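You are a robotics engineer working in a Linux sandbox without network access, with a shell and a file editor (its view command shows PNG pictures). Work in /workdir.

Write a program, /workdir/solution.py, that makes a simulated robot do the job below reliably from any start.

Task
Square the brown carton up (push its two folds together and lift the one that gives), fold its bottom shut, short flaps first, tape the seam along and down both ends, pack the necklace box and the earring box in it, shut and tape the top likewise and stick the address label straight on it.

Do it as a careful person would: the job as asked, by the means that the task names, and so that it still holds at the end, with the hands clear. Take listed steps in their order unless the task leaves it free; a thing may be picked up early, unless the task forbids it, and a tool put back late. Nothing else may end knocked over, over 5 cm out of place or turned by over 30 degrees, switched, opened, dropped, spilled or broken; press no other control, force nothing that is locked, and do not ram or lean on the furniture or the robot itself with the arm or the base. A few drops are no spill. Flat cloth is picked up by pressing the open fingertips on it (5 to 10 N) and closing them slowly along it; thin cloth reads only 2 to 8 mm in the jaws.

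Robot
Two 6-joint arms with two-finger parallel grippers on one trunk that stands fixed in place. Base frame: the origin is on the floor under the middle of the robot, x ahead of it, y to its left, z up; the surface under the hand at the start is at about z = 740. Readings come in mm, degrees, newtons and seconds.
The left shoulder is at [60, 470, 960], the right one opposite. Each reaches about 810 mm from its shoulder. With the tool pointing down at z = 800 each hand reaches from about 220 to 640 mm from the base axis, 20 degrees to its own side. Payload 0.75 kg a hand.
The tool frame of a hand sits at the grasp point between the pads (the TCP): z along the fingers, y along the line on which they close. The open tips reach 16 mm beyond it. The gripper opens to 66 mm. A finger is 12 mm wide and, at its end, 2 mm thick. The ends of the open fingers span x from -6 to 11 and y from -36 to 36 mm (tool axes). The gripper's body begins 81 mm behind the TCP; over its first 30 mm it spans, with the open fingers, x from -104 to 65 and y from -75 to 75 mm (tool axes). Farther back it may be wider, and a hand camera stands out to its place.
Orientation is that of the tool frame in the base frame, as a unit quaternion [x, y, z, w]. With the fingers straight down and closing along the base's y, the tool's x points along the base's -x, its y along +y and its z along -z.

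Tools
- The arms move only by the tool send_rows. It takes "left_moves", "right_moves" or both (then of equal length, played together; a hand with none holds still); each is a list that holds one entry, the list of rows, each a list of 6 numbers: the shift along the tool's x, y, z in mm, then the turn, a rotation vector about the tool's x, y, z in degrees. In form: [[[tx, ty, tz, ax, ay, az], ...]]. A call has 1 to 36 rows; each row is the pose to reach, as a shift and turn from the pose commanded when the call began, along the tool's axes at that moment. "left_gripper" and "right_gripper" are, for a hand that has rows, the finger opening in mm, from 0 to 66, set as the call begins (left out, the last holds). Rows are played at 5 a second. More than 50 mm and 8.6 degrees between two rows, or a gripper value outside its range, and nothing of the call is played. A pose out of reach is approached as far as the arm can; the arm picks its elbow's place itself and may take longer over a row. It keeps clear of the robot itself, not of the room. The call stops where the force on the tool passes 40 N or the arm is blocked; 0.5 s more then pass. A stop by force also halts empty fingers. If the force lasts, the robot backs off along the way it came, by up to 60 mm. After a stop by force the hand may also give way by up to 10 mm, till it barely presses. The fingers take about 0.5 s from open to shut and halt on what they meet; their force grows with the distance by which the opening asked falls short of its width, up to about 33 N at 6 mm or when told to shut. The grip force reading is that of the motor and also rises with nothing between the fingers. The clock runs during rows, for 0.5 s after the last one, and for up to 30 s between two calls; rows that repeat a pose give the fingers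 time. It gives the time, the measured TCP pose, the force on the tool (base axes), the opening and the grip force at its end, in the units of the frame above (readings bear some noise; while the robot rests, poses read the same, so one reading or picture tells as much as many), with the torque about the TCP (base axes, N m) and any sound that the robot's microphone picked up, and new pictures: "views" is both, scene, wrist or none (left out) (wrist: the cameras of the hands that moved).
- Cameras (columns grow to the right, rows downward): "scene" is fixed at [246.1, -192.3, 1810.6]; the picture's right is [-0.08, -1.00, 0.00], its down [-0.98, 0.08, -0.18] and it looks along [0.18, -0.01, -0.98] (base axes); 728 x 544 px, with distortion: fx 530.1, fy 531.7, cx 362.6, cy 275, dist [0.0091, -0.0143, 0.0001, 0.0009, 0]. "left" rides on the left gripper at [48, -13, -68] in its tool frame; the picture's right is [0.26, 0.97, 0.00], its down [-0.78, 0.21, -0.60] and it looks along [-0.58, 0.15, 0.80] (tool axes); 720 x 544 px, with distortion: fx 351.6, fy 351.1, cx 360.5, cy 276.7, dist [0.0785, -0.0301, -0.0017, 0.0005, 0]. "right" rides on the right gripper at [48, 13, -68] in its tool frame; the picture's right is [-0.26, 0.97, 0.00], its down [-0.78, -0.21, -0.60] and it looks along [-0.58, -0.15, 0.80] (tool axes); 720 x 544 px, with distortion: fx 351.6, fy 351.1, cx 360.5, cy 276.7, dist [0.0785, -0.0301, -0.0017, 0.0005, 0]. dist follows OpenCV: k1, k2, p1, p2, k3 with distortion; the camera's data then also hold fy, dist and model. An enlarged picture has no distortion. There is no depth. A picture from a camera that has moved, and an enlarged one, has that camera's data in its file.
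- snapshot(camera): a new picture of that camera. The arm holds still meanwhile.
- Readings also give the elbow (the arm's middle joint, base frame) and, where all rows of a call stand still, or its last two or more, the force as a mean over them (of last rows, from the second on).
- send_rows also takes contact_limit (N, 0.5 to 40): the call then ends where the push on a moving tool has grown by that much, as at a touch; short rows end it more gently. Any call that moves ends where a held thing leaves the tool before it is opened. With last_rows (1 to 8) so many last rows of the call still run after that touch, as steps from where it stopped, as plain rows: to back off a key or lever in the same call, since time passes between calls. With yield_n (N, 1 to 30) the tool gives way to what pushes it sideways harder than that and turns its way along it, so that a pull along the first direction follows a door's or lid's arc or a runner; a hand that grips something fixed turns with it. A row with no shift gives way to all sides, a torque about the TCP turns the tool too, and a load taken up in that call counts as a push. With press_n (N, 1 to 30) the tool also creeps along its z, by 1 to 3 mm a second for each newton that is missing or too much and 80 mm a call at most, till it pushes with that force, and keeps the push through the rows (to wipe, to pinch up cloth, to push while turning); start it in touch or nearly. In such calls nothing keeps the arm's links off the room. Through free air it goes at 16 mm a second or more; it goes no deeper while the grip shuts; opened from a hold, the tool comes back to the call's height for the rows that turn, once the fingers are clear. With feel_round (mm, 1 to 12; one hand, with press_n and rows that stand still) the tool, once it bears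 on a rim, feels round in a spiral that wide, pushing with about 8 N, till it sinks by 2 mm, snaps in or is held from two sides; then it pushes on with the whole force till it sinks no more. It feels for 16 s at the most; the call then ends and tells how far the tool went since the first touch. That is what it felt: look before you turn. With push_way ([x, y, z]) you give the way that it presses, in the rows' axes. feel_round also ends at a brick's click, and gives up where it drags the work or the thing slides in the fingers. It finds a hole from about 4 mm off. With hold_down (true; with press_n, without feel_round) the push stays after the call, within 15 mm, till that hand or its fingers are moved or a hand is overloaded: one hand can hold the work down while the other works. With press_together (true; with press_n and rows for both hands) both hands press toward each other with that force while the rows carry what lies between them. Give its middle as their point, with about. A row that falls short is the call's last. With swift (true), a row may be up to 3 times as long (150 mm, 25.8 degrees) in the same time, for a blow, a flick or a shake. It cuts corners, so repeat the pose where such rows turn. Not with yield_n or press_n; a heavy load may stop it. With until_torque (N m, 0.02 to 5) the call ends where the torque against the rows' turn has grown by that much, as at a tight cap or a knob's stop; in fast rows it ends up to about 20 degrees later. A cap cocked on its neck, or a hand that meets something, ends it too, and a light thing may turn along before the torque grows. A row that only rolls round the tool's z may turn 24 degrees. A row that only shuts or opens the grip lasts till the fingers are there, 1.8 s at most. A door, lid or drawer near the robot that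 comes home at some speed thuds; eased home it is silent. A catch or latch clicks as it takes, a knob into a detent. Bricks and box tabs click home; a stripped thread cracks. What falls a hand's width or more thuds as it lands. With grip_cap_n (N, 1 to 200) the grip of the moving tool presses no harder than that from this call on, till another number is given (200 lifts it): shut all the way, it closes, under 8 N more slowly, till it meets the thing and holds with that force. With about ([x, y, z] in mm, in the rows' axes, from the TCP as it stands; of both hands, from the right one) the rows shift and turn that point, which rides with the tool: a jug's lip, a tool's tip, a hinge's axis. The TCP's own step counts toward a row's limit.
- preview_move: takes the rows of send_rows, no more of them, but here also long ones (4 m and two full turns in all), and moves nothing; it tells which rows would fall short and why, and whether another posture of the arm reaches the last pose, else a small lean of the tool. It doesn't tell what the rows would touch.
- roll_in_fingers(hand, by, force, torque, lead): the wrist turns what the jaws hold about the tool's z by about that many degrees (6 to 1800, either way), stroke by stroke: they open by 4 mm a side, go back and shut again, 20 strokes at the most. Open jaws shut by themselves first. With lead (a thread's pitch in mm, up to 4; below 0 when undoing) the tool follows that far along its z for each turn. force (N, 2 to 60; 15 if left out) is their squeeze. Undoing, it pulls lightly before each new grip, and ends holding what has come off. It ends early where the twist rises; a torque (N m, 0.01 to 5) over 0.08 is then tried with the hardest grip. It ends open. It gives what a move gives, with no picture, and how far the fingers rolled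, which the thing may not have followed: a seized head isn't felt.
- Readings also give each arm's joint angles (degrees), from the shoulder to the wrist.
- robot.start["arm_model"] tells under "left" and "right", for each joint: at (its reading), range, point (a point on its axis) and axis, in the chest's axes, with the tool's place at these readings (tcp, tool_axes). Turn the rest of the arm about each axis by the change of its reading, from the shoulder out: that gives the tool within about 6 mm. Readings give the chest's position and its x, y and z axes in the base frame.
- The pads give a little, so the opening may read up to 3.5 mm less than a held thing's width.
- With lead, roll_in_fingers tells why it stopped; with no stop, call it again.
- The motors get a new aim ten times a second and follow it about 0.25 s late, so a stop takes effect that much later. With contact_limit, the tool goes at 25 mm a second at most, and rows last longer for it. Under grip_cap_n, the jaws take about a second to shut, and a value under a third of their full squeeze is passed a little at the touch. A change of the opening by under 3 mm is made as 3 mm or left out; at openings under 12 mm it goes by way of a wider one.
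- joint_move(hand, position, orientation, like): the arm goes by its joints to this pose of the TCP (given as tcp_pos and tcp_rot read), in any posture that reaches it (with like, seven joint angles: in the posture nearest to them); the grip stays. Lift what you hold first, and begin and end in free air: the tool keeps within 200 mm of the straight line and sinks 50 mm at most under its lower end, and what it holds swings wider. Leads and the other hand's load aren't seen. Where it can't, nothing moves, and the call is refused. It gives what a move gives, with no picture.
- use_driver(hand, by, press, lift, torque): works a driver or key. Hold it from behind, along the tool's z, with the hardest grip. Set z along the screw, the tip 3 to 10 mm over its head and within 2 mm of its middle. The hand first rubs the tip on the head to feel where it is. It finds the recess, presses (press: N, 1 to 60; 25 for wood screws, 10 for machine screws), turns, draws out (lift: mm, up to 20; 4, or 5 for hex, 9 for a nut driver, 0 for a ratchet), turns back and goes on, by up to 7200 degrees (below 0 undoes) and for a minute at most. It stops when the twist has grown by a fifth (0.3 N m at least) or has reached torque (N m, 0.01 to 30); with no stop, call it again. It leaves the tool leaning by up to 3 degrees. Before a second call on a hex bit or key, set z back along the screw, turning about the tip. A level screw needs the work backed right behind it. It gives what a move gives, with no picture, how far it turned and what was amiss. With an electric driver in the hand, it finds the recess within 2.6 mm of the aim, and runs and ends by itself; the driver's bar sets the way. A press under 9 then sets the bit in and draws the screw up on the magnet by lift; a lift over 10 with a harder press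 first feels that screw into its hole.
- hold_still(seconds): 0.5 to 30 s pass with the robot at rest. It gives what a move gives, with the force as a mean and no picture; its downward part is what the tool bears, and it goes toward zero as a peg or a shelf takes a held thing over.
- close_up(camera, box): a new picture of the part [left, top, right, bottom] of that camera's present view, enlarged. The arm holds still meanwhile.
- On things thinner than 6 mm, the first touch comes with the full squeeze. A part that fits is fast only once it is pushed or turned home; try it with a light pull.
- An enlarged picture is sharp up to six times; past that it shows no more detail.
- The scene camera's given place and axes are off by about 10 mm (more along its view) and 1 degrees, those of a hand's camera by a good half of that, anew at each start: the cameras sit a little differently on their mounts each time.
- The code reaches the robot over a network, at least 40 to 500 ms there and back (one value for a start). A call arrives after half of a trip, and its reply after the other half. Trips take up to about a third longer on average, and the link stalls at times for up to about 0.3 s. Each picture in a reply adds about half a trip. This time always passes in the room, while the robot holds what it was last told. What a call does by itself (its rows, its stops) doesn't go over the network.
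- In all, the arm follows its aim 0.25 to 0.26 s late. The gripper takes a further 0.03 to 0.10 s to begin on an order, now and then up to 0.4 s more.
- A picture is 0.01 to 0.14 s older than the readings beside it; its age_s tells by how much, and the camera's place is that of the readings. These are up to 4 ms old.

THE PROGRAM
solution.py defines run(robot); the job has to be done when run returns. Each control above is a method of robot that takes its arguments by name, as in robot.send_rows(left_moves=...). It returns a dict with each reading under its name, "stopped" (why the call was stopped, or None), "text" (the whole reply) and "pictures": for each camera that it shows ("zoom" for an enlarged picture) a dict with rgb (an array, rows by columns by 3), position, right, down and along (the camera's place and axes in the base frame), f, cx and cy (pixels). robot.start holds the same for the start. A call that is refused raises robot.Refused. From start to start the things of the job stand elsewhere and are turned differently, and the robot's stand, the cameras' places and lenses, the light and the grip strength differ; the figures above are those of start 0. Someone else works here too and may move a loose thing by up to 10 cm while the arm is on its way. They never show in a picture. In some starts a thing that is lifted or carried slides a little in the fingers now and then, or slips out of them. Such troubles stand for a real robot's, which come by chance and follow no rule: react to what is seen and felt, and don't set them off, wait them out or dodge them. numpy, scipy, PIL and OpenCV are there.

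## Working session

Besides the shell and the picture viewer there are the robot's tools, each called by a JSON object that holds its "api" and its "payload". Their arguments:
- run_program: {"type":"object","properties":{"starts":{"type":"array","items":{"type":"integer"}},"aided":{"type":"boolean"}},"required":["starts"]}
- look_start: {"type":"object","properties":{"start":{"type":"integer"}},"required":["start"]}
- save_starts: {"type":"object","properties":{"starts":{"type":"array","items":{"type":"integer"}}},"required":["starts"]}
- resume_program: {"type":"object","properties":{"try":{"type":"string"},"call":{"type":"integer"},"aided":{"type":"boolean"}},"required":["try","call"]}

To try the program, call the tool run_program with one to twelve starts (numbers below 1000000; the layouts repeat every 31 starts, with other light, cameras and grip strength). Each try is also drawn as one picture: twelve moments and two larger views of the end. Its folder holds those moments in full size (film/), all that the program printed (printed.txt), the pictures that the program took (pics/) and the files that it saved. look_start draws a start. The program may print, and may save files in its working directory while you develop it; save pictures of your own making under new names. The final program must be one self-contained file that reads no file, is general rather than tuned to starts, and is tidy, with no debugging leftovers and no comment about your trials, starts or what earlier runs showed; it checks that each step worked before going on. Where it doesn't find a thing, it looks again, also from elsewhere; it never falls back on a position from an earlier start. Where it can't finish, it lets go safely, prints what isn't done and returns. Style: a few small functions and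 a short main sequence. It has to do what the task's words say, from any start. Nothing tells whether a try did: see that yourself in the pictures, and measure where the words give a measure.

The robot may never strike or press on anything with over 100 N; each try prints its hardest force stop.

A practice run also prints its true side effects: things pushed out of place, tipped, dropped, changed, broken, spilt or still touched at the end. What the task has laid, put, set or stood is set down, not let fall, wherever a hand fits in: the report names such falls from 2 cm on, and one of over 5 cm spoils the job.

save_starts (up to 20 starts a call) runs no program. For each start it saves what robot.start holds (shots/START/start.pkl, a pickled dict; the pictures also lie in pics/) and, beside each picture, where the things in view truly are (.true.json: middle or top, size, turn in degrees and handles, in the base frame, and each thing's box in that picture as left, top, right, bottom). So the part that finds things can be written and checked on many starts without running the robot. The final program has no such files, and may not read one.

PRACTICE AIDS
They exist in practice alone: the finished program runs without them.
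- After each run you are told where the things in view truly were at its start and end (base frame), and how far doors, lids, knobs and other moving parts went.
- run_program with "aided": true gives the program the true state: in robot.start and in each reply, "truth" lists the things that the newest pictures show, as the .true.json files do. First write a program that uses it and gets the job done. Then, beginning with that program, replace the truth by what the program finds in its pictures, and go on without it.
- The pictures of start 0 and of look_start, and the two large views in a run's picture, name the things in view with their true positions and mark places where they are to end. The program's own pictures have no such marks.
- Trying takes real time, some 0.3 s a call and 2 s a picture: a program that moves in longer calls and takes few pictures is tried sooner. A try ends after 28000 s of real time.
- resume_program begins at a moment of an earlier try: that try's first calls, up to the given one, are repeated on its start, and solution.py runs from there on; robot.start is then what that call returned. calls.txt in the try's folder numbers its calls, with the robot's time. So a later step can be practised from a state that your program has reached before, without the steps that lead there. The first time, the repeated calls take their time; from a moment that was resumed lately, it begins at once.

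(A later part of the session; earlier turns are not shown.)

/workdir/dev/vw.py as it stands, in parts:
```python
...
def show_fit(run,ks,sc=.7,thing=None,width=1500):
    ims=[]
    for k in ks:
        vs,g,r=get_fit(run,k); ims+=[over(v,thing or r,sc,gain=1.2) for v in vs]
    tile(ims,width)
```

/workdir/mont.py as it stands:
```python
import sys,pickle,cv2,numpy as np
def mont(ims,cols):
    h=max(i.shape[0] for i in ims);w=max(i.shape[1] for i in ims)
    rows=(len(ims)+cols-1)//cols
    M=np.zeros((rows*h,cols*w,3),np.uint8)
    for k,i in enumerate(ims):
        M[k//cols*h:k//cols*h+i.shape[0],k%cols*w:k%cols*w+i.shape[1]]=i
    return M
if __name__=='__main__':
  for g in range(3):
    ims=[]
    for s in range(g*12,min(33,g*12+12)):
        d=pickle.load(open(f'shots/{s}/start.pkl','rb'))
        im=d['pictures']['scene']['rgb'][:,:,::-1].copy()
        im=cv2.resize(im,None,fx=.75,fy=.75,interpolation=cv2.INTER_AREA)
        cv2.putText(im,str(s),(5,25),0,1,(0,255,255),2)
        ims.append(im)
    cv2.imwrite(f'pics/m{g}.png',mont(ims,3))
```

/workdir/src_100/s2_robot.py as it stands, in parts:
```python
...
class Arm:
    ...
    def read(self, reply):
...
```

```bash
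cd /workdir && W=210 ./lg 100_start19 300 720
```

```text
303 F29 l<crimp [396 -82 -46] q0.67 s2.8 rls err [4.8 4.8 -0.5] yaw 0.5 flaps [97,0,103,0]/[99,-,-,0]
303 BARE_ENDS
303 TAPE_FAR_HALF
303 SHUT_LONG_FLAPS
309 F30 e<shut_long_flaps [393 -83 -46] q0.59 s1.9 rls err [1.2 4.1 -0.5] yaw 0.5 shear 88.5/87.4 flaps [94,0,100,0]/[99,0,99,0]
311 HOLD_FLAPS
312 force left 33 J3 39 ['swing','travel']
319 F31 e<hold_flaps [391 -81 -47] q0.40 s1.6 rls err [3.8 8.3 -0.5] yaw 0.6 shear 87/88.5 flaps [93,45,93,92]/[99,41,98,91]
327 F32 l<hold_flaps [389 -86 -48] q0.59 s2.3 rls err [2.3 3.6 -1.2] yaw -0.2 shear 88.5/88.5 flaps [90,92,90,92]/[99,91,98,91]
327 DRAG_GUN
331 F33 e<drag_gun tape g [549 -613 0] q0.62 s1.8 rs err [12 4.5 1.5]
344 seat [3.9 -0.1 3 ] turn -5.5 q0.42 s1.1 err in gun [-2.4 -0.7 1.7] truth 40 86 [951,1262] F34
348 roll (15,64.25) rips 0 e [-2.1 -2.2 4.7] op 21.8
349 roll (15,64.25) rips 0 e [-3.5 -3.8 4.6] op 21.8
350 roll (100,64.25) rips 0 e [-5.1 -2.1 -0.8] op 22.3
353 roll (15,64.25) rips 0 e [-2 -1.5 2.3] op 21.8
354 roll (15,64.25) rips 0 e [-3.8 -3.4 2.5] op 21.8
355 roll (100,64.25) rips 0 e [-2.9 -2.8 -3 ] op 22.4
358 roll (15,64.25) rips 0 e [-1.2 -1.6 -0.3] op 21.8
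359 roll (15,64.25) rips 0 e [-2.1 -3.5 -0.4] op 21.8
360 roll (100,64.25) rips 0 e [3.3 -3.5 -18.9] op 21.8
363 roll (120.5,42) rips 0 e [-10.6 -1.7 1 ] op 21.8
364 roll (122.5,0) rips 0 e [-10.7 -0.6 19 ] op 22.8
366 roll (120.5,42) rips 0 e [-10.1 -2 5.8] op 22.3
367 roll (122.5,0) rips 0 e [-12.4 -0.9 18.1] op 22.8
369 roll (120.5,42) rips 0 e [-7 -3.1 1.5] op 22.8
370 roll (122.5,0) rips 0 e [-4.1 -0.8 1.1] op 22.6
378 F35 l<tape_far_half [389 -82 -47] q0.57 s1.9 ls err [0.6 4.6 -0.5] yaw 0.4 shear 88.5/None flaps [93,52,87,58]/[99,54,97,54]
378 TROUBLE Trouble('the tape does not hold the flaps') ['shut_and_tape:2365','tape_far_half:2176']
381 views 126 {'brown carton': ([331,-137,866],-47,90),'necklace box': ([418,247,755],-136,0),'earring box': ([318,205,757],179,0),'red tape gun': ([381,-283,1116],39,71)}
381 RECOVER
387 F36 find<recover [389 -82 -47] q0.54 s1.9 ls err [0.6 4.6 -0.5] yaw 0.4 shear 88.5/None flaps [96,52,87,58]/[99,54,97,54]
388 F37 find<find_item neckla [413 256 -45] q1.00 s1 s err [-4.8 9 1 ]
388 packed necklace box False (array([-219.2,247.7,-110.5]),1,0)
389 F38 find<find_item earrin [313 210 -90] q0.87 s1 s err [-5.1 5 1 ]
389 packed earring box False (array([-257.5,146.2,-108.5]),-44,0)
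389 PUT_GUN_DOWN
399 F39 find<release_gun tape g [558 -613 2] q0.62 s2.8 rls err [12.4 4.1 1.7]
400 BARE_ENDS
400 TAPE_FAR_HALF
400 SHUT_LONG_FLAPS
406 F40 e<shut_long_flaps [390 -84 -47] q0.52 s1.9 rls err [0.7 3.3 -0.5] yaw 0.4 shear 90/87.9 flaps [99,52,93,55]/[99,54,97,54]
408 HOLD_FLAPS
409 force left 30 J3 41 ['swing','travel']
416 F41 e<hold_flaps [390 -84 -46] q0.48 s1.6 rls err [1.5 4.2 -0.5] yaw 1.4 shear 87/87.4 flaps [93,54,93,87]/[99,54,97,90]
424 F42 l<hold_flaps [394 -83 -46] q0.56 s2.3 rls err [5.7 3.7 -1.2] yaw 1.4 shear 87/87.4 flaps [90,92,90,90]/[99,90,97,90]
424 DRAG_GUN
428 F43 e<drag_gun tape g [557 -613 3] q0.63 s1.8 rs err [10.6 3.7 3.3]
441 seat [9.2 0.3 2.3] turn -6.1 q0.46 s1.1 err in gun [-1.6 -0.6 2.2] truth 39 87 [947,1257] F44
445 roll (15,64.25) rips 0 e [-2.5 -0.5 4.2] op 21.8
446 roll (15,64.25) rips 0 e [-3.3 -1.1 3.8] op 21.8
447 roll (100,64.25) rips 0 e [-2.6 -0.4 -2.8] op 22.6
450 roll (15,64.25) rips 0 e [-0.9 -0.9 1.4] op 21.8
451 roll (15,64.25) rips 0 e [-1.3 -3.3 0.5] op 21.9
452 roll (100,64.25) rips 0 e [-2.5 -0.3 -5.3] op 22.8
455 roll (15,64.25) rips 0 e [-1.4 0.9 -0.7] op 21.8
456 roll (15,64.25) rips 0 e [-1 -1.7 -3.5] op 21.9
457 roll (15,64.25) rips 0 e [1.3 -2.5 -7.1] op 21.8
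458 roll (15,64.25) rips 0 e [4.3 -4.8 -0.3] op 21.8
459 roll (100,64.25) rips 0 e [-8.9 -0.6 -11.5] op 22.8
462 roll (120.5,47) rips 0 e [-3.6 -1.8 0.9] op 22.8
463 roll (122.5,0) rips 0 e [-2.3 -1.3 -4.2] op 22.8
465 roll (120.5,47) rips 0 e [-5.4 -1.5 -2 ] op 22.8
466 roll (122.5,0) rips 0 e [-3.2 -0.3 -2.5] op 22.8
468 roll (120.5,47) rips 0 e [-4.8 -2.4 -2.9] op 23
469 roll (122.5,0) rips 0 e [-2.9 0.4 -2.8] op 22.8
477 F45 l<tape_far_half [393 -81 -44] q0.62 s1.9 ls err [3.1 4 -0.5] yaw 0.9 flaps [90,52,87,55]/[99,54,97,54]
477 TROUBLE Trouble('the tape does not hold the flaps') ['shut_and_tape:2365','tape_far_half:2176']
480 views 151 {'brown carton': ([334,-136,866],-45,90),'necklace box': ([418,247,755],-136,0),'earring box': ([318,205,757],179,0),'red tape gun': ([398,-279,1104],42,71)}
480 RECOVER
486 F46 find<recover [394 -81 -44] q0.63 s2 ls err [3.5 4 -0.5] yaw 0.9 shear 88.5/None flaps [87,55,84,55]/[99,54,97,54]
487 F47 find<find_item neckla [413 256 -45] q1.00 s1 s err [-4.8 9 1 ]
487 packed necklace box False (array([-210.3,252.4,-110.5]),-2,0)
488 F48 find<find_item earrin [313 210 -90] q0.86 s1 s err [-5.1 5.4 1 ]
488 packed earring box False (array([-252.9,152.6,-108.5]),-47,0)
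488 PUT_GUN_DOWN
498 F49 find<release_gun tape g [560 -613 2] q0.62 s2.8 rls err [12.5 4.5 1.5]
499 SLIDE_SHUT
506 F50 e<clasp [392 -79 -44] q0.66 s1.9 rls err [1.2 4.9 -0.5] yaw 1.2 shear 88.5/87.4 flaps [90,55,87,55]/[99,54,97,54]
508 clasp 1 gap 0 slack 0.6
509 clasp 4 gap 0 slack 0.4
510 clasp 1 gap 0 slack 0.6
520 F51 l<slide_shut [400 -81 -47] q0.63 s2.7 rls err [5.6 1.8 -0.5] yaw 0.6 shear 88.5/None flaps [93,55,90,55]/[99,-,-,53]
520 BARE_ENDS
520 TAPE_FAR_HALF
520 SHUT_LONG_FLAPS
526 F52 e<shut_long_flaps [398 -80 -48] q0.52 s1.9 rls err [0.8 4.2 -0.5] yaw 0.4 shear 88.5/87.4 flaps [93,55,87,55]/[99,54,97,53]
528 HOLD_FLAPS
529 force left 33 J3 39 ['swing','travel']
536 F53 e<hold_flaps [398 -81 -47] q0.47 s1.6 rls err [1.8 4.9 -0.5] yaw 1.1 shear 87/87.4 flaps [93,48,93,87]/[99,54,97,90]
544 F54 l<hold_flaps [399 -83 -47] q0.64 s2.3 rls err [3.2 2.5 -1.2] yaw 1.2 shear 87/87.4 flaps [90,92,90,87]/[99,90,97,90]
544 DRAG_GUN
548 F55 e<drag_gun tape g [559 -613 3] q0.63 s1.8 rs err [10.6 3.7 3.1]
563 seat [20.1 0 -12.1] turn -7.4 q0.49 s0.9 err in gun [7 -1.3 6.5] truth 47 85 [943,1255] F56
567 roll (15,64.25) rips 0 e [0.7 0.1 -4.1] op 21.8
568 roll (15,64.25) rips 0 e [-1.6 -3.4 2 ] op 21.8
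569 roll (100,64.25) rips 0 e [-2.6 -2.1 -3.1] op 22.3
572 roll (15,64.25) rips 0 e [-1.7 -0.7 -1.4] op 21.8
573 roll (15,64.25) rips 0 e [-3.1 -3.6 2 ] op 21.8
574 roll (100,64.25) rips 0 e [-2.6 -2.6 -5.8] op 22.8
577 roll (15,64.25) rips 0 e [-0.8 -1.2 -2.8] op 21.8
578 roll (15,64.25) rips 0 e [0.6 -3.3 -6.1] op 21.8
579 roll (15,64.25) rips 0 e [2.3 -4.9 0.7] op 21.8
580 roll (100,64.25) rips 0 e [-8.7 -0.7 -11 ] op 23
583 roll (120.5,37) rips 0 e [-3.7 -3 2.8] op 23.1
584 roll (122.5,0) rips 0 e [3.7 -4 16.3] op 21.8
586 roll (120.5,37) rips 0 e [-5.2 -2.3 2.4] op 23.6
587 roll (122.5,0) rips 0 e [2.4 -4.4 16.5] op 21.8
589 roll (120.5,37) rips 0 e [-7 -2.3 2 ] op 23.5
590 roll (122.5,0) rips 0 e [2.3 -3.9 16.3] op 21.8
598 F57 l<tape_far_half [401 -76 -43] q0.65 s1.9 ls err [2.6 4.9 -0.5] yaw 1.7 flaps [96,52,93,55]/[99,54,97,54]
598 TROUBLE Trouble('the tape does not hold the flaps') ['shut_and_tape:2365','tape_far_half:2176']
601 views 182 {'brown carton': ([342,-132,866],-45,90),'necklace box': ([418,247,755],-136,0),'earring box': ([318,205,757],179,0),'red tape gun': ([398,-277,1106],41,64)}
601 RECOVER
607 F58 find<recover [401 -75 -43] q0.66 s2 ls err [2.3 5.9 -0.5] yaw 1.5 shear 88.5/None flaps [96,55,96,55]/[99,54,97,54]
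608 F59 find<find_item neckla [413 256 -45] q0.99 s1 s err [-4.8 9 1 ]
608 packed necklace box False (array([-208.6,245.4,-110.5]),-3,0)
609 F60 find<find_item earrin [313 210 -90] q0.87 s1 s err [-5.1 5 1 ]
609 packed earring box False (array([-252.3,146.1,-108.5]),-48,0)
609 PUT_GUN_DOWN
612 force right 36 J3 120 ['put_gun_down','put_down']
619 F61 find<release_gun tape g [556 -611 3] q0.63 s2.8 rls err [12.3 4.3 2.1]
620 SLIDE_SHUT
627 F62 e<clasp [399 -75 -44] q0.68 s1.9 rls err [0.6 4.7 -0.5] yaw 1.2 shear 88.5/87.4 flaps [93,55,93,55]/[99,54,97,54]
629 clasp 1 gap 0 slack 0.7
630 clasp 4 gap 0 slack 0.4
631 clasp 1 gap 0 slack 0.3
641 F63 l<slide_shut [400 -82 -47] q0.61 s2.7 rls err [4.8 2.6 -0.5] yaw 0.7 flaps [93,55,96,55]/[99,-,-,53]
641 BARE_ENDS
641 TAPE_FAR_HALF
641 SHUT_LONG_FLAPS
647 F64 e<shut_long_flaps [397 -80 -47] q0.54 s1.9 rls err [0.8 6.1 -0.5] yaw 1.3 shear 87/87.4 flaps [93,55,99,52]/[99,54,97,53]
649 HOLD_FLAPS
650 force left 33 J3 39 ['swing','travel']
657 F65 e<hold_flaps [398 -84 -47] q0.46 s1.6 rls err [3.4 3 -0.5] yaw 0.7 shear 84/87.4 flaps [93,54,93,87]/[99,54,97,90]
665 F66 l<hold_flaps [398 -84 -47] q0.67 s2.3 rls err [3.1 2.6 -1 ] yaw 1.3 shear 87/87.4 flaps [90,92,90,87]/[99,90,97,90]
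665 DRAG_GUN
669 F67 e<drag_gun tape g [554 -610 2] q0.61 s1.8 rs err [10 4.9 1.3]
683 seat [13.4 0 7 ] turn 4.5 q0.44 s1.3 err in gun [9.1 -1.3 3.3] truth 48 86 [952,1263] F68
687 roll (15,64.25) rips 0 e [0.7 -0.9 -5.3] op 21.8
688 roll (15,64.25) rips 1 e [0.3 -4 2.9] op 21.8
689 roll (100,64.25) rips 3 e [-2.7 -2.4 -2.9] op 22.4
691 roll (120.5,42) rips 1 e [-1.6 -4.5 0.4] op 23
692 roll (122.5,0) rips 2 e [-3 -0.7 -0.2] op 22.8
699 F69 l<tape_far_half [400 -79 -47] q0.62 s2 ls err [4.9 5.9 -0.5] yaw 0.7 flaps [90,92,90,92]/[99,90,97,90]
699 TAPE_NEAR_HALF
706 seat [3 0.1 13.7] turn 3.4 q0.50 s2.3 err in gun [-3.3 3.8 9.2] truth -50 90 [955,1267] F70
711 F71 e<tape_near_half [398 -83 -48] q0.63 s1.4 ls err [2.5 1.4 -0.5] yaw 0.4 shear 84/87.4 flaps [90,92,90,92]/[99,90,97,90]
718 roll (-120.5,2) rips 0 e [0 -3.1 -1.3] op 23.1
719 roll (-122.5,53) rips 2 e [0.8 -0.6 -2.5] op 21.8
```

```bash
cd /workdir && grep -H " seat " runs/100_start*/log.txt | sed 's/runs.100_start//; s/.log.txt//; s/  */ /g' | cut -c1-140; python3 - <<'E'
exec(open('dev/vw.py').read())
show_fit('100_start19',[34,56,68],sc=.75)
E
```

```text
0:361 750s seat [ 6.6 0.2 10.5] turn 4.2 q0.59 s0.8 err in gun [ 4.9 -0.1 -6. ] truth 43.0 85 [957.0, 1268.0] F36
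0:384 803s seat [ 0.1 0.2 12.1] turn 6.2 q0.71 s1.6 err in gun [-4.3 7.3 -4.8] truth -39.0 89 [949.0, 1265.0] F38
0:676 1440s seat [0. 0. 0.] turn -0.0 q0.62 s0.5 err in gun [ -8.1 -0.2 -12.6] truth 47.0 88 [875.0, 1185.0] F69
0:681 1449s seat [11. -0.1 7.7] turn 2.4 q0.60 s1.2 err in gun [ 1.9 0.1 -5.2] truth 126.0 88 [892.0, 1195.0] F70
0:704 1505s seat [ 7.3 -0.1 10.6] turn 4.4 q0.71 s1.4 err in gun [-3.4 6. -4.6] truth -34.0 89 [878.0, 1194.0] F72
1:442 861s seat [0. 0. 0.] turn -0.0 q0.71 s0.3 err in gun [-3.2 1. -2.3] truth 43.0 87 [955.0, 1265.0] F47
1:449 871s seat [ 2.8 -0.2 8.8] turn 4.4 q0.64 s1.1 err in gun [0.4 1.3 6.1] truth 128.0 88 [968.0, 1272.0] F48
1:471 924s seat [ 6.6 -0.3 7.4] turn 2.3 q0.78 s1.3 err in gun [-3.4 4.9 5.8] truth -100.0 93 [948.0, 1262.0] F50
1:938 1785s seat [0. 0. 0.] turn -0.0 q0.60 s0.4 err in gun [-1. 1.6 -3.8] truth 41.0 86 [882.0, 1193.0] F110
1:942 1792s seat [ 3.6 0.1 10.5] turn 6.4 q0.58 s1.1 err in gun [3.4 1.7 6.9] truth 124.0 87 [894.0, 1198.0] F111
1:964 1845s seat [ 3.2 0.3 12.7] turn 5.8 q0.67 s1.3 err in gun [-5.4 7.6 5.6] truth -58.0 90 [878.0, 1192.0] F113
11:310 609s seat [-1.9 -0.1 7.5] turn 3.5 q0.62 s1.3 err in gun [-3.8 4.2 -4.8] truth 52.0 87 [954.0, 1265.0] F30
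11:332 657s seat [ 3.5 -0.1 12.1] turn 5.0 q0.62 s2.2 err in gun [-0.2 12.9 -3.2] truth -43.0 89 [952.0, 1269.0] F32
11:622 1234s seat [-2.7 0.2 6.8] turn 2.6 q0.61 s1.3 err in gun [-3.5 4.9 -5.5] truth 50.0 87 [887.0, 1197.0] F64
11:645 1283s seat [ 2.6 0.1 10.5] turn 4.3 q0.68 s2.2 err in gun [-0.7 12.2 -4.6] truth -26.0 88 [875.0, 1192.0] F66
12:381 732s seat [0. 0. 0.] turn -0.0 q0.54 s0.5 err in gun [ -6.6 -1.9 -11.4] truth 42.0 85 [950.0, 1261.0] F40
12:386 739s seat [ 6.1 -0.1 8.2] turn 5.1 q0.65 s1.2 err in gun [-2.8 -2.6 -2.5] truth 123.0 87 [966.0, 1269.0] F41
12:407 789s seat [ 6.1 -0.4 11.5] turn 6.3 q0.70 s1.3 err in gun [-2.4 3.3 -2.8] truth -44.0 90 [952.0, 1265.0] F43
12:699 1354s seat [0. 0. 0.] turn -0.0 q0.66 s0.4 err in gun [-6.9 -1.7 -9.3] truth 45.0 86 [879.0, 1189.0] F75
12:705 1363s seat [6.9 0.4 7.1] turn 3.4 q0.53 s1.2 err in gun [-3. -0.9 -1.8] truth 126.0 88 [893.0, 1196.0] F76
12:728 1416s seat [ 6.5 0.6 10.1] turn 5.7 q0.67 s1.3 err in gun [-2.5 3.8 -2. ] truth -13.0 88 [882.0, 1196.0] F78
16:332 672s seat [0. 0. 0.] turn -0.0 q0.55 s0.4 err in gun [-4.3 1.3 -6.6] truth 34.0 85 [952.0, 1264.0] F33
16:339 682s seat [ 0.2 -0.4 8.9] turn 5.3 q0.79 s1.1 err in gun [-5.1 1.5 2.5] truth 123.0 86 [964.0, 1270.0] F34
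16:361 735s seat [ 5.2 -0.1 11.9] turn 7.4 q0.66 s1.4 err in gun [-1. 4.8 2.1] truth -26.0 89 [953.0, 1267.0] F36
16:642 1340s seat [0. 0. 0.] turn -0.0 q0.58 s0.4 err in gun [-4.9 1.7 -6.3] truth 31.0 85 [877.0, 1189.0] F67
16:647 1348s seat [ 0.6 -0. 8. ] turn 5.3 q0.71 s1.2 err in gun [-4.5 1.9 2.2] truth 122.0 86 [891.0, 1197.0] F68
16:670 1403s seat [ 2.6 -0.2 12.7] turn 7.2 q0.71 s1.2 err in gun [-4.5 4.7 3.5] truth -26.0 89 [877.0, 1191.0] F70
17:337 676s seat [ 0.5 0. 11.3] turn 4.7 q0.52 s1.2 err in gun [-2.3 7.8 -4.2] truth 44.0 86 [953.0, 1264.0] F33
17:360 727s seat [ 2.8 -0.2 14.2] turn 6.0 q0.64 s2.1 err in gun [-1.8 15.4 -3.2] truth -35.0 89 [953.0, 1270.0] F35
17:644 1324s seat [13.5 0.1 8.4] turn 3.0 q0.64 s1.1 err in gun [ 5.2 8.4 -6. ] truth 40.0 86 [877.0, 1187.0] F66
17:667 1376s seat [10.2 0.1 11.7] turn 4.6 q0.71 s1.9 err in gun [-1.3 13.1 -4.1] truth -30.0 89 [877.0, 1190.0] F68
19:344 646s seat [ 3.9 -0.1 3. ] turn -5.5 q0.42 s1.1 err in gun [-2.4 -0.7 1.7] truth 40.0 86 [951.0, 1262.0] F34
19:441 861s seat [9.2 0.3 2.3] turn -6.1 q0.46 s1.1 err in gun [-1.6 -0.6 2.2] truth 39.0 87 [947.0, 1257.0] F44
19:563 1120s seat [ 20.1 0. -12.1] turn -7.4 q0.49 s0.9 err in gun [ 7. -1.3 6.5] truth 47.0 85 [943.0, 1255.0] F56
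19:683 1378s seat [13.4 0. 7. ] turn 4.5 q0.44 s1.3 err in gun [ 9.1 -1.3 3.3] truth 48.0 86 [952.0, 1263.0] F68
19:706 1428s seat [ 3. 0.1 13.7] turn 3.4 q0.50 s2.3 err in gun [-3.3 3.8 9.2] truth -50.0 90 [955.0, 1267.0] F70
19:996 2003s seat [ 2.8 -0.4 8.8] turn -0.7 q0.53 s1.0 err in gun [-0.1 0.3 3.3] truth 34.0 84 [881.0, 1193.0] F101
19:1115 2253s seat [-5. -0.1 4.2] turn -2.0 q0.60 s0.9 err in gun [-7.4 -0.9 3.7] truth 39.0 87 [881.0, 1191.0] F111
19:1208 2454s seat [12.9 0.1 7.3] turn -1.7 q0.55 s1.0 err in gun [ 9.5 -0.9 5.4] truth 47.0 86 [880.0, 1191.0] F119
19:1230 2503s seat [11.7 0.4 1.9] turn 3.9 q0.45 s2.1 err in gun [3.1 1.8 2.6] truth 24.0 86 [879.0, 1192.0] F121
21:337 816s seat [-0.7 -0.3 4.3] turn 3.3 q0.69 s1.2 err in gun [-2.6 -3.3 1. ] truth 45.0 87 [956.0, 1266.0] F33
21:359 874s seat [ 2.8 -0. 8.3] turn 4.7 q0.70 s2.1 err in gun [-2.5 -0.4 0.8] truth 2.0 89 [951.0, 1261.0] F35
21:694 1670s seat [-6.2 0.2 3.6] turn 3.2 q0.55 s1.0 err in gun [-4.8 -2.1 1.4] truth 44.0 87 [885.0, 1195.0] F73
21:716 1728s seat [-3. 0.2 8.8] turn 4.0 q0.66 s1.8 err in gun [-3.5 -0.2 3.5] truth 2.0 89 [880.0, 1190.0] F75
24:313 662s seat [ 3.8 1. 11.9] turn 8.8 q0.69 s0.9 err in gun [-3.2 -0.6 -8.4] truth 41.0 85 [950.0, 1261.0] F30
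24:335 713s seat [ 2.4 1.2 15.5] turn 8.2 q0.65 s1.7 err in gun [-4.1 6.1 -8.3] truth -79.0 92 [950.0, 1266.0] F32
24:456 976s seat [-0.3 -0.5 9.4] turn 8.3 q0.74 s0.9 err in gun [-3.4 -1.9 -8.2] truth 44.0 85 [955.0, 1266.0] F44
24:479 1029s seat [ 0.3 -0.2 12.9] turn 6.7 q0.68 s1.6 err in gun [-3.9 4.7 -7.7] truth -85.0 93 [952.0, 1268.0] F46
24:774 1654s seat [0. 0. 0.] turn -0.0 q0.61 s0.7 err in gun [ -0.7 -2.5 -13.3] truth 49.0 87 [882.0, 1193.0] F77
24:781 1664s seat [5.1 0.3 6.8] turn 4.3 q0.63 s1.2 err in gun [ 2.2 -1.1 -6.9] truth 125.0 88 [896.0, 1198.0] F78
24:802 1718s seat [-1.6 0.2 9.2] turn 6.1 q0.71 s1.6 err in gun [-4.8 4.5 -7.7] truth -32.0 89 [879.0, 1194.0] F80
27:316 631s seat [2.2 0.1 5.7] turn 4.3 q0.71 s1.1 err in gun [-0.9 0.3 -1.8] truth 40.0 86 [957.0, 1268.0] F31
27:339 682s seat [ 4.5 -0.3 9.7] turn 3.8 q0.63 s2.1 err in gun [-0.7 2. 0.1] truth -65.0 90 [953.0, 1264.0] F33
27:627 1284s seat [13.7 -0.2 7.9] turn 3.8 q0.60 s1.3 err in gun [10.9 -0.6 -0.2] truth 36.0 86 [883.0, 1194.0] F64
27:650 1336s seat [ 5.8 -0.2 9. ] turn 5.8 q0.69 s2.0 err in gun [0.8 1.8 0. ] truth -9.0 89 [884.0, 1195.0] F66
5:350 789s seat [10.8 -0.3 7.5] turn 3.3 q0.70 s1.2 err in gun [ 7.5 -0.6 -0.6] truth 39.0 87 [953.0, 1263.0] F35
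5:373 844s seat [ 3.2 -0.5 9.4] turn 6.3 q0.69 s2.0 err in gun [-1.9 4.2 -1.7] truth -28.0 89 [955.0, 1269.0] F37
5:666 1510s seat [9.6 0.1 6. ] turn 3.9 q0.67 s1.1 err in gun [ 7.2 -0.3 -0.7] truth 39.0 86 [883.0, 1194.0] F68
5:689 1566s seat [ 2.2 -0. 8.3] turn 7.3 q0.67 s1.9 err in gun [-2.2 4.6 -1.4] truth -30.0 89 [880.0, 1194.0] F70
9:350 791s seat [-2.9 -0.2 8. ] turn 6.5 q0.73 s1.2 err in gun [-4.9 -0. 1.2] truth 39.0 85 [954.0, 1266.0] F35
9:372 846s seat [ 3.4 -0. 11.1] turn 6.6 q0.72 s2.1 err in gun [-3.7 5.9 0.9] truth -48.0 90 [953.0, 1266.0] F37
9:664 1527s seat [-4. 0.2 3.1] turn 4.2 q0.70 s1.2 err in gun [-2.3 -0.8 0.2] truth 46.0 87 [886.0, 1197.0] F68
9:686 1582s seat [0.6 0.4 6.8] turn 6.5 q0.69 s2.0 err in gun [ 0.1 2.3 -0. ] truth 4.0 89 [880.0, 1190.0] F70
```

View /workdir/pics/a.png

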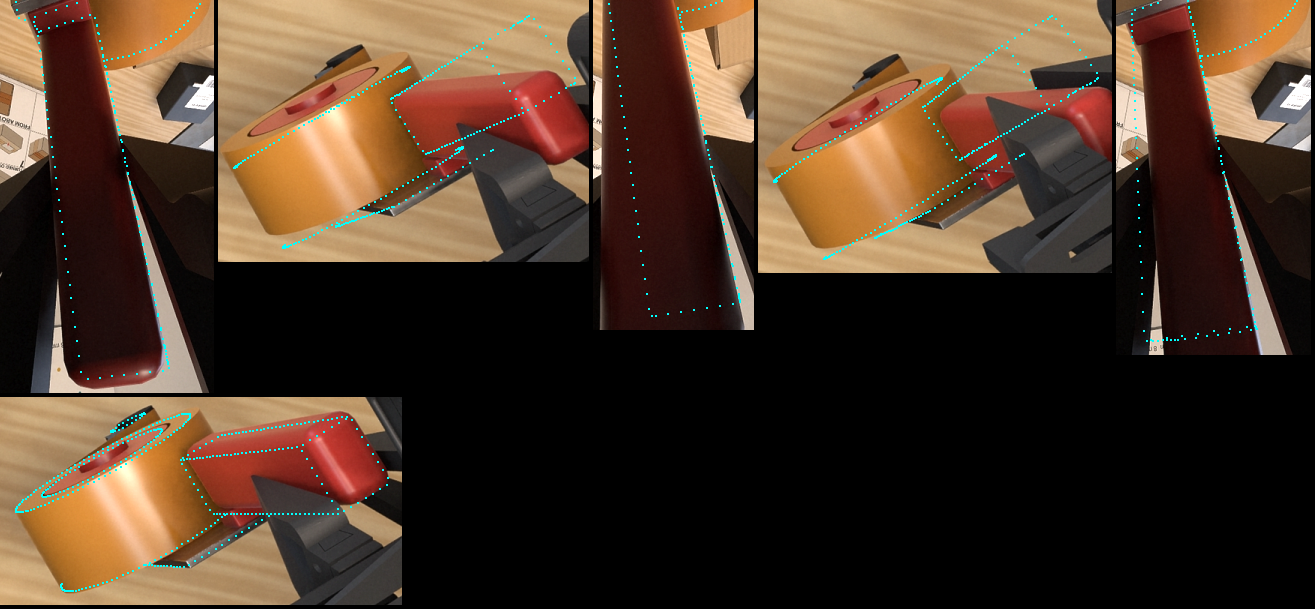

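```bash
cd /workdir; ls; wc -l src/*
```

```text
__pycache__
dev
lg
mk
mkr
mks
mont.py
out
pics
runs
shots
show
solution.py
src
src_089
src_090
src_091
src_092
src_093
src_094
src_100
start0
summ.py
    30 src/dv_b1.py
    20 src/dv_c1.py
    18 src/dv_c2.py
    23 src/dv_c3.py
    28 src/dv_hooks.py
   134 src/dv_run.py
    20 src/dv_survey.py
   216 src/s1_geometry.py
   220 src/s2_robot.py
   205 src/s3_room.py
   139 src/s4_calib.py
   210 src/s5_vision.py
   237 src/s6_things.py
   155 src/s7_senses.py
   562 src/s8_a_carton.py
   373 src/s8_b_tape.py
   161 src/s9_main.py
  2751 total
```

```bash
cd /workdir; grep -n "see_gun_seat" -r src | head; sed -n '/^def see_gun_seat/,/^def /p' src/s7*
```

```text
src/s8_b_tape.py:96:def see_gun_seat(job):
src/s8_b_tape.py:118:            see_gun_seat(job)
src/s8_b_tape.py:121:            see_gun_seat(job)
src/dv_run.py:88:_seat = see_gun_seat
src/dv_run.py:89:def see_gun_seat(job):
```

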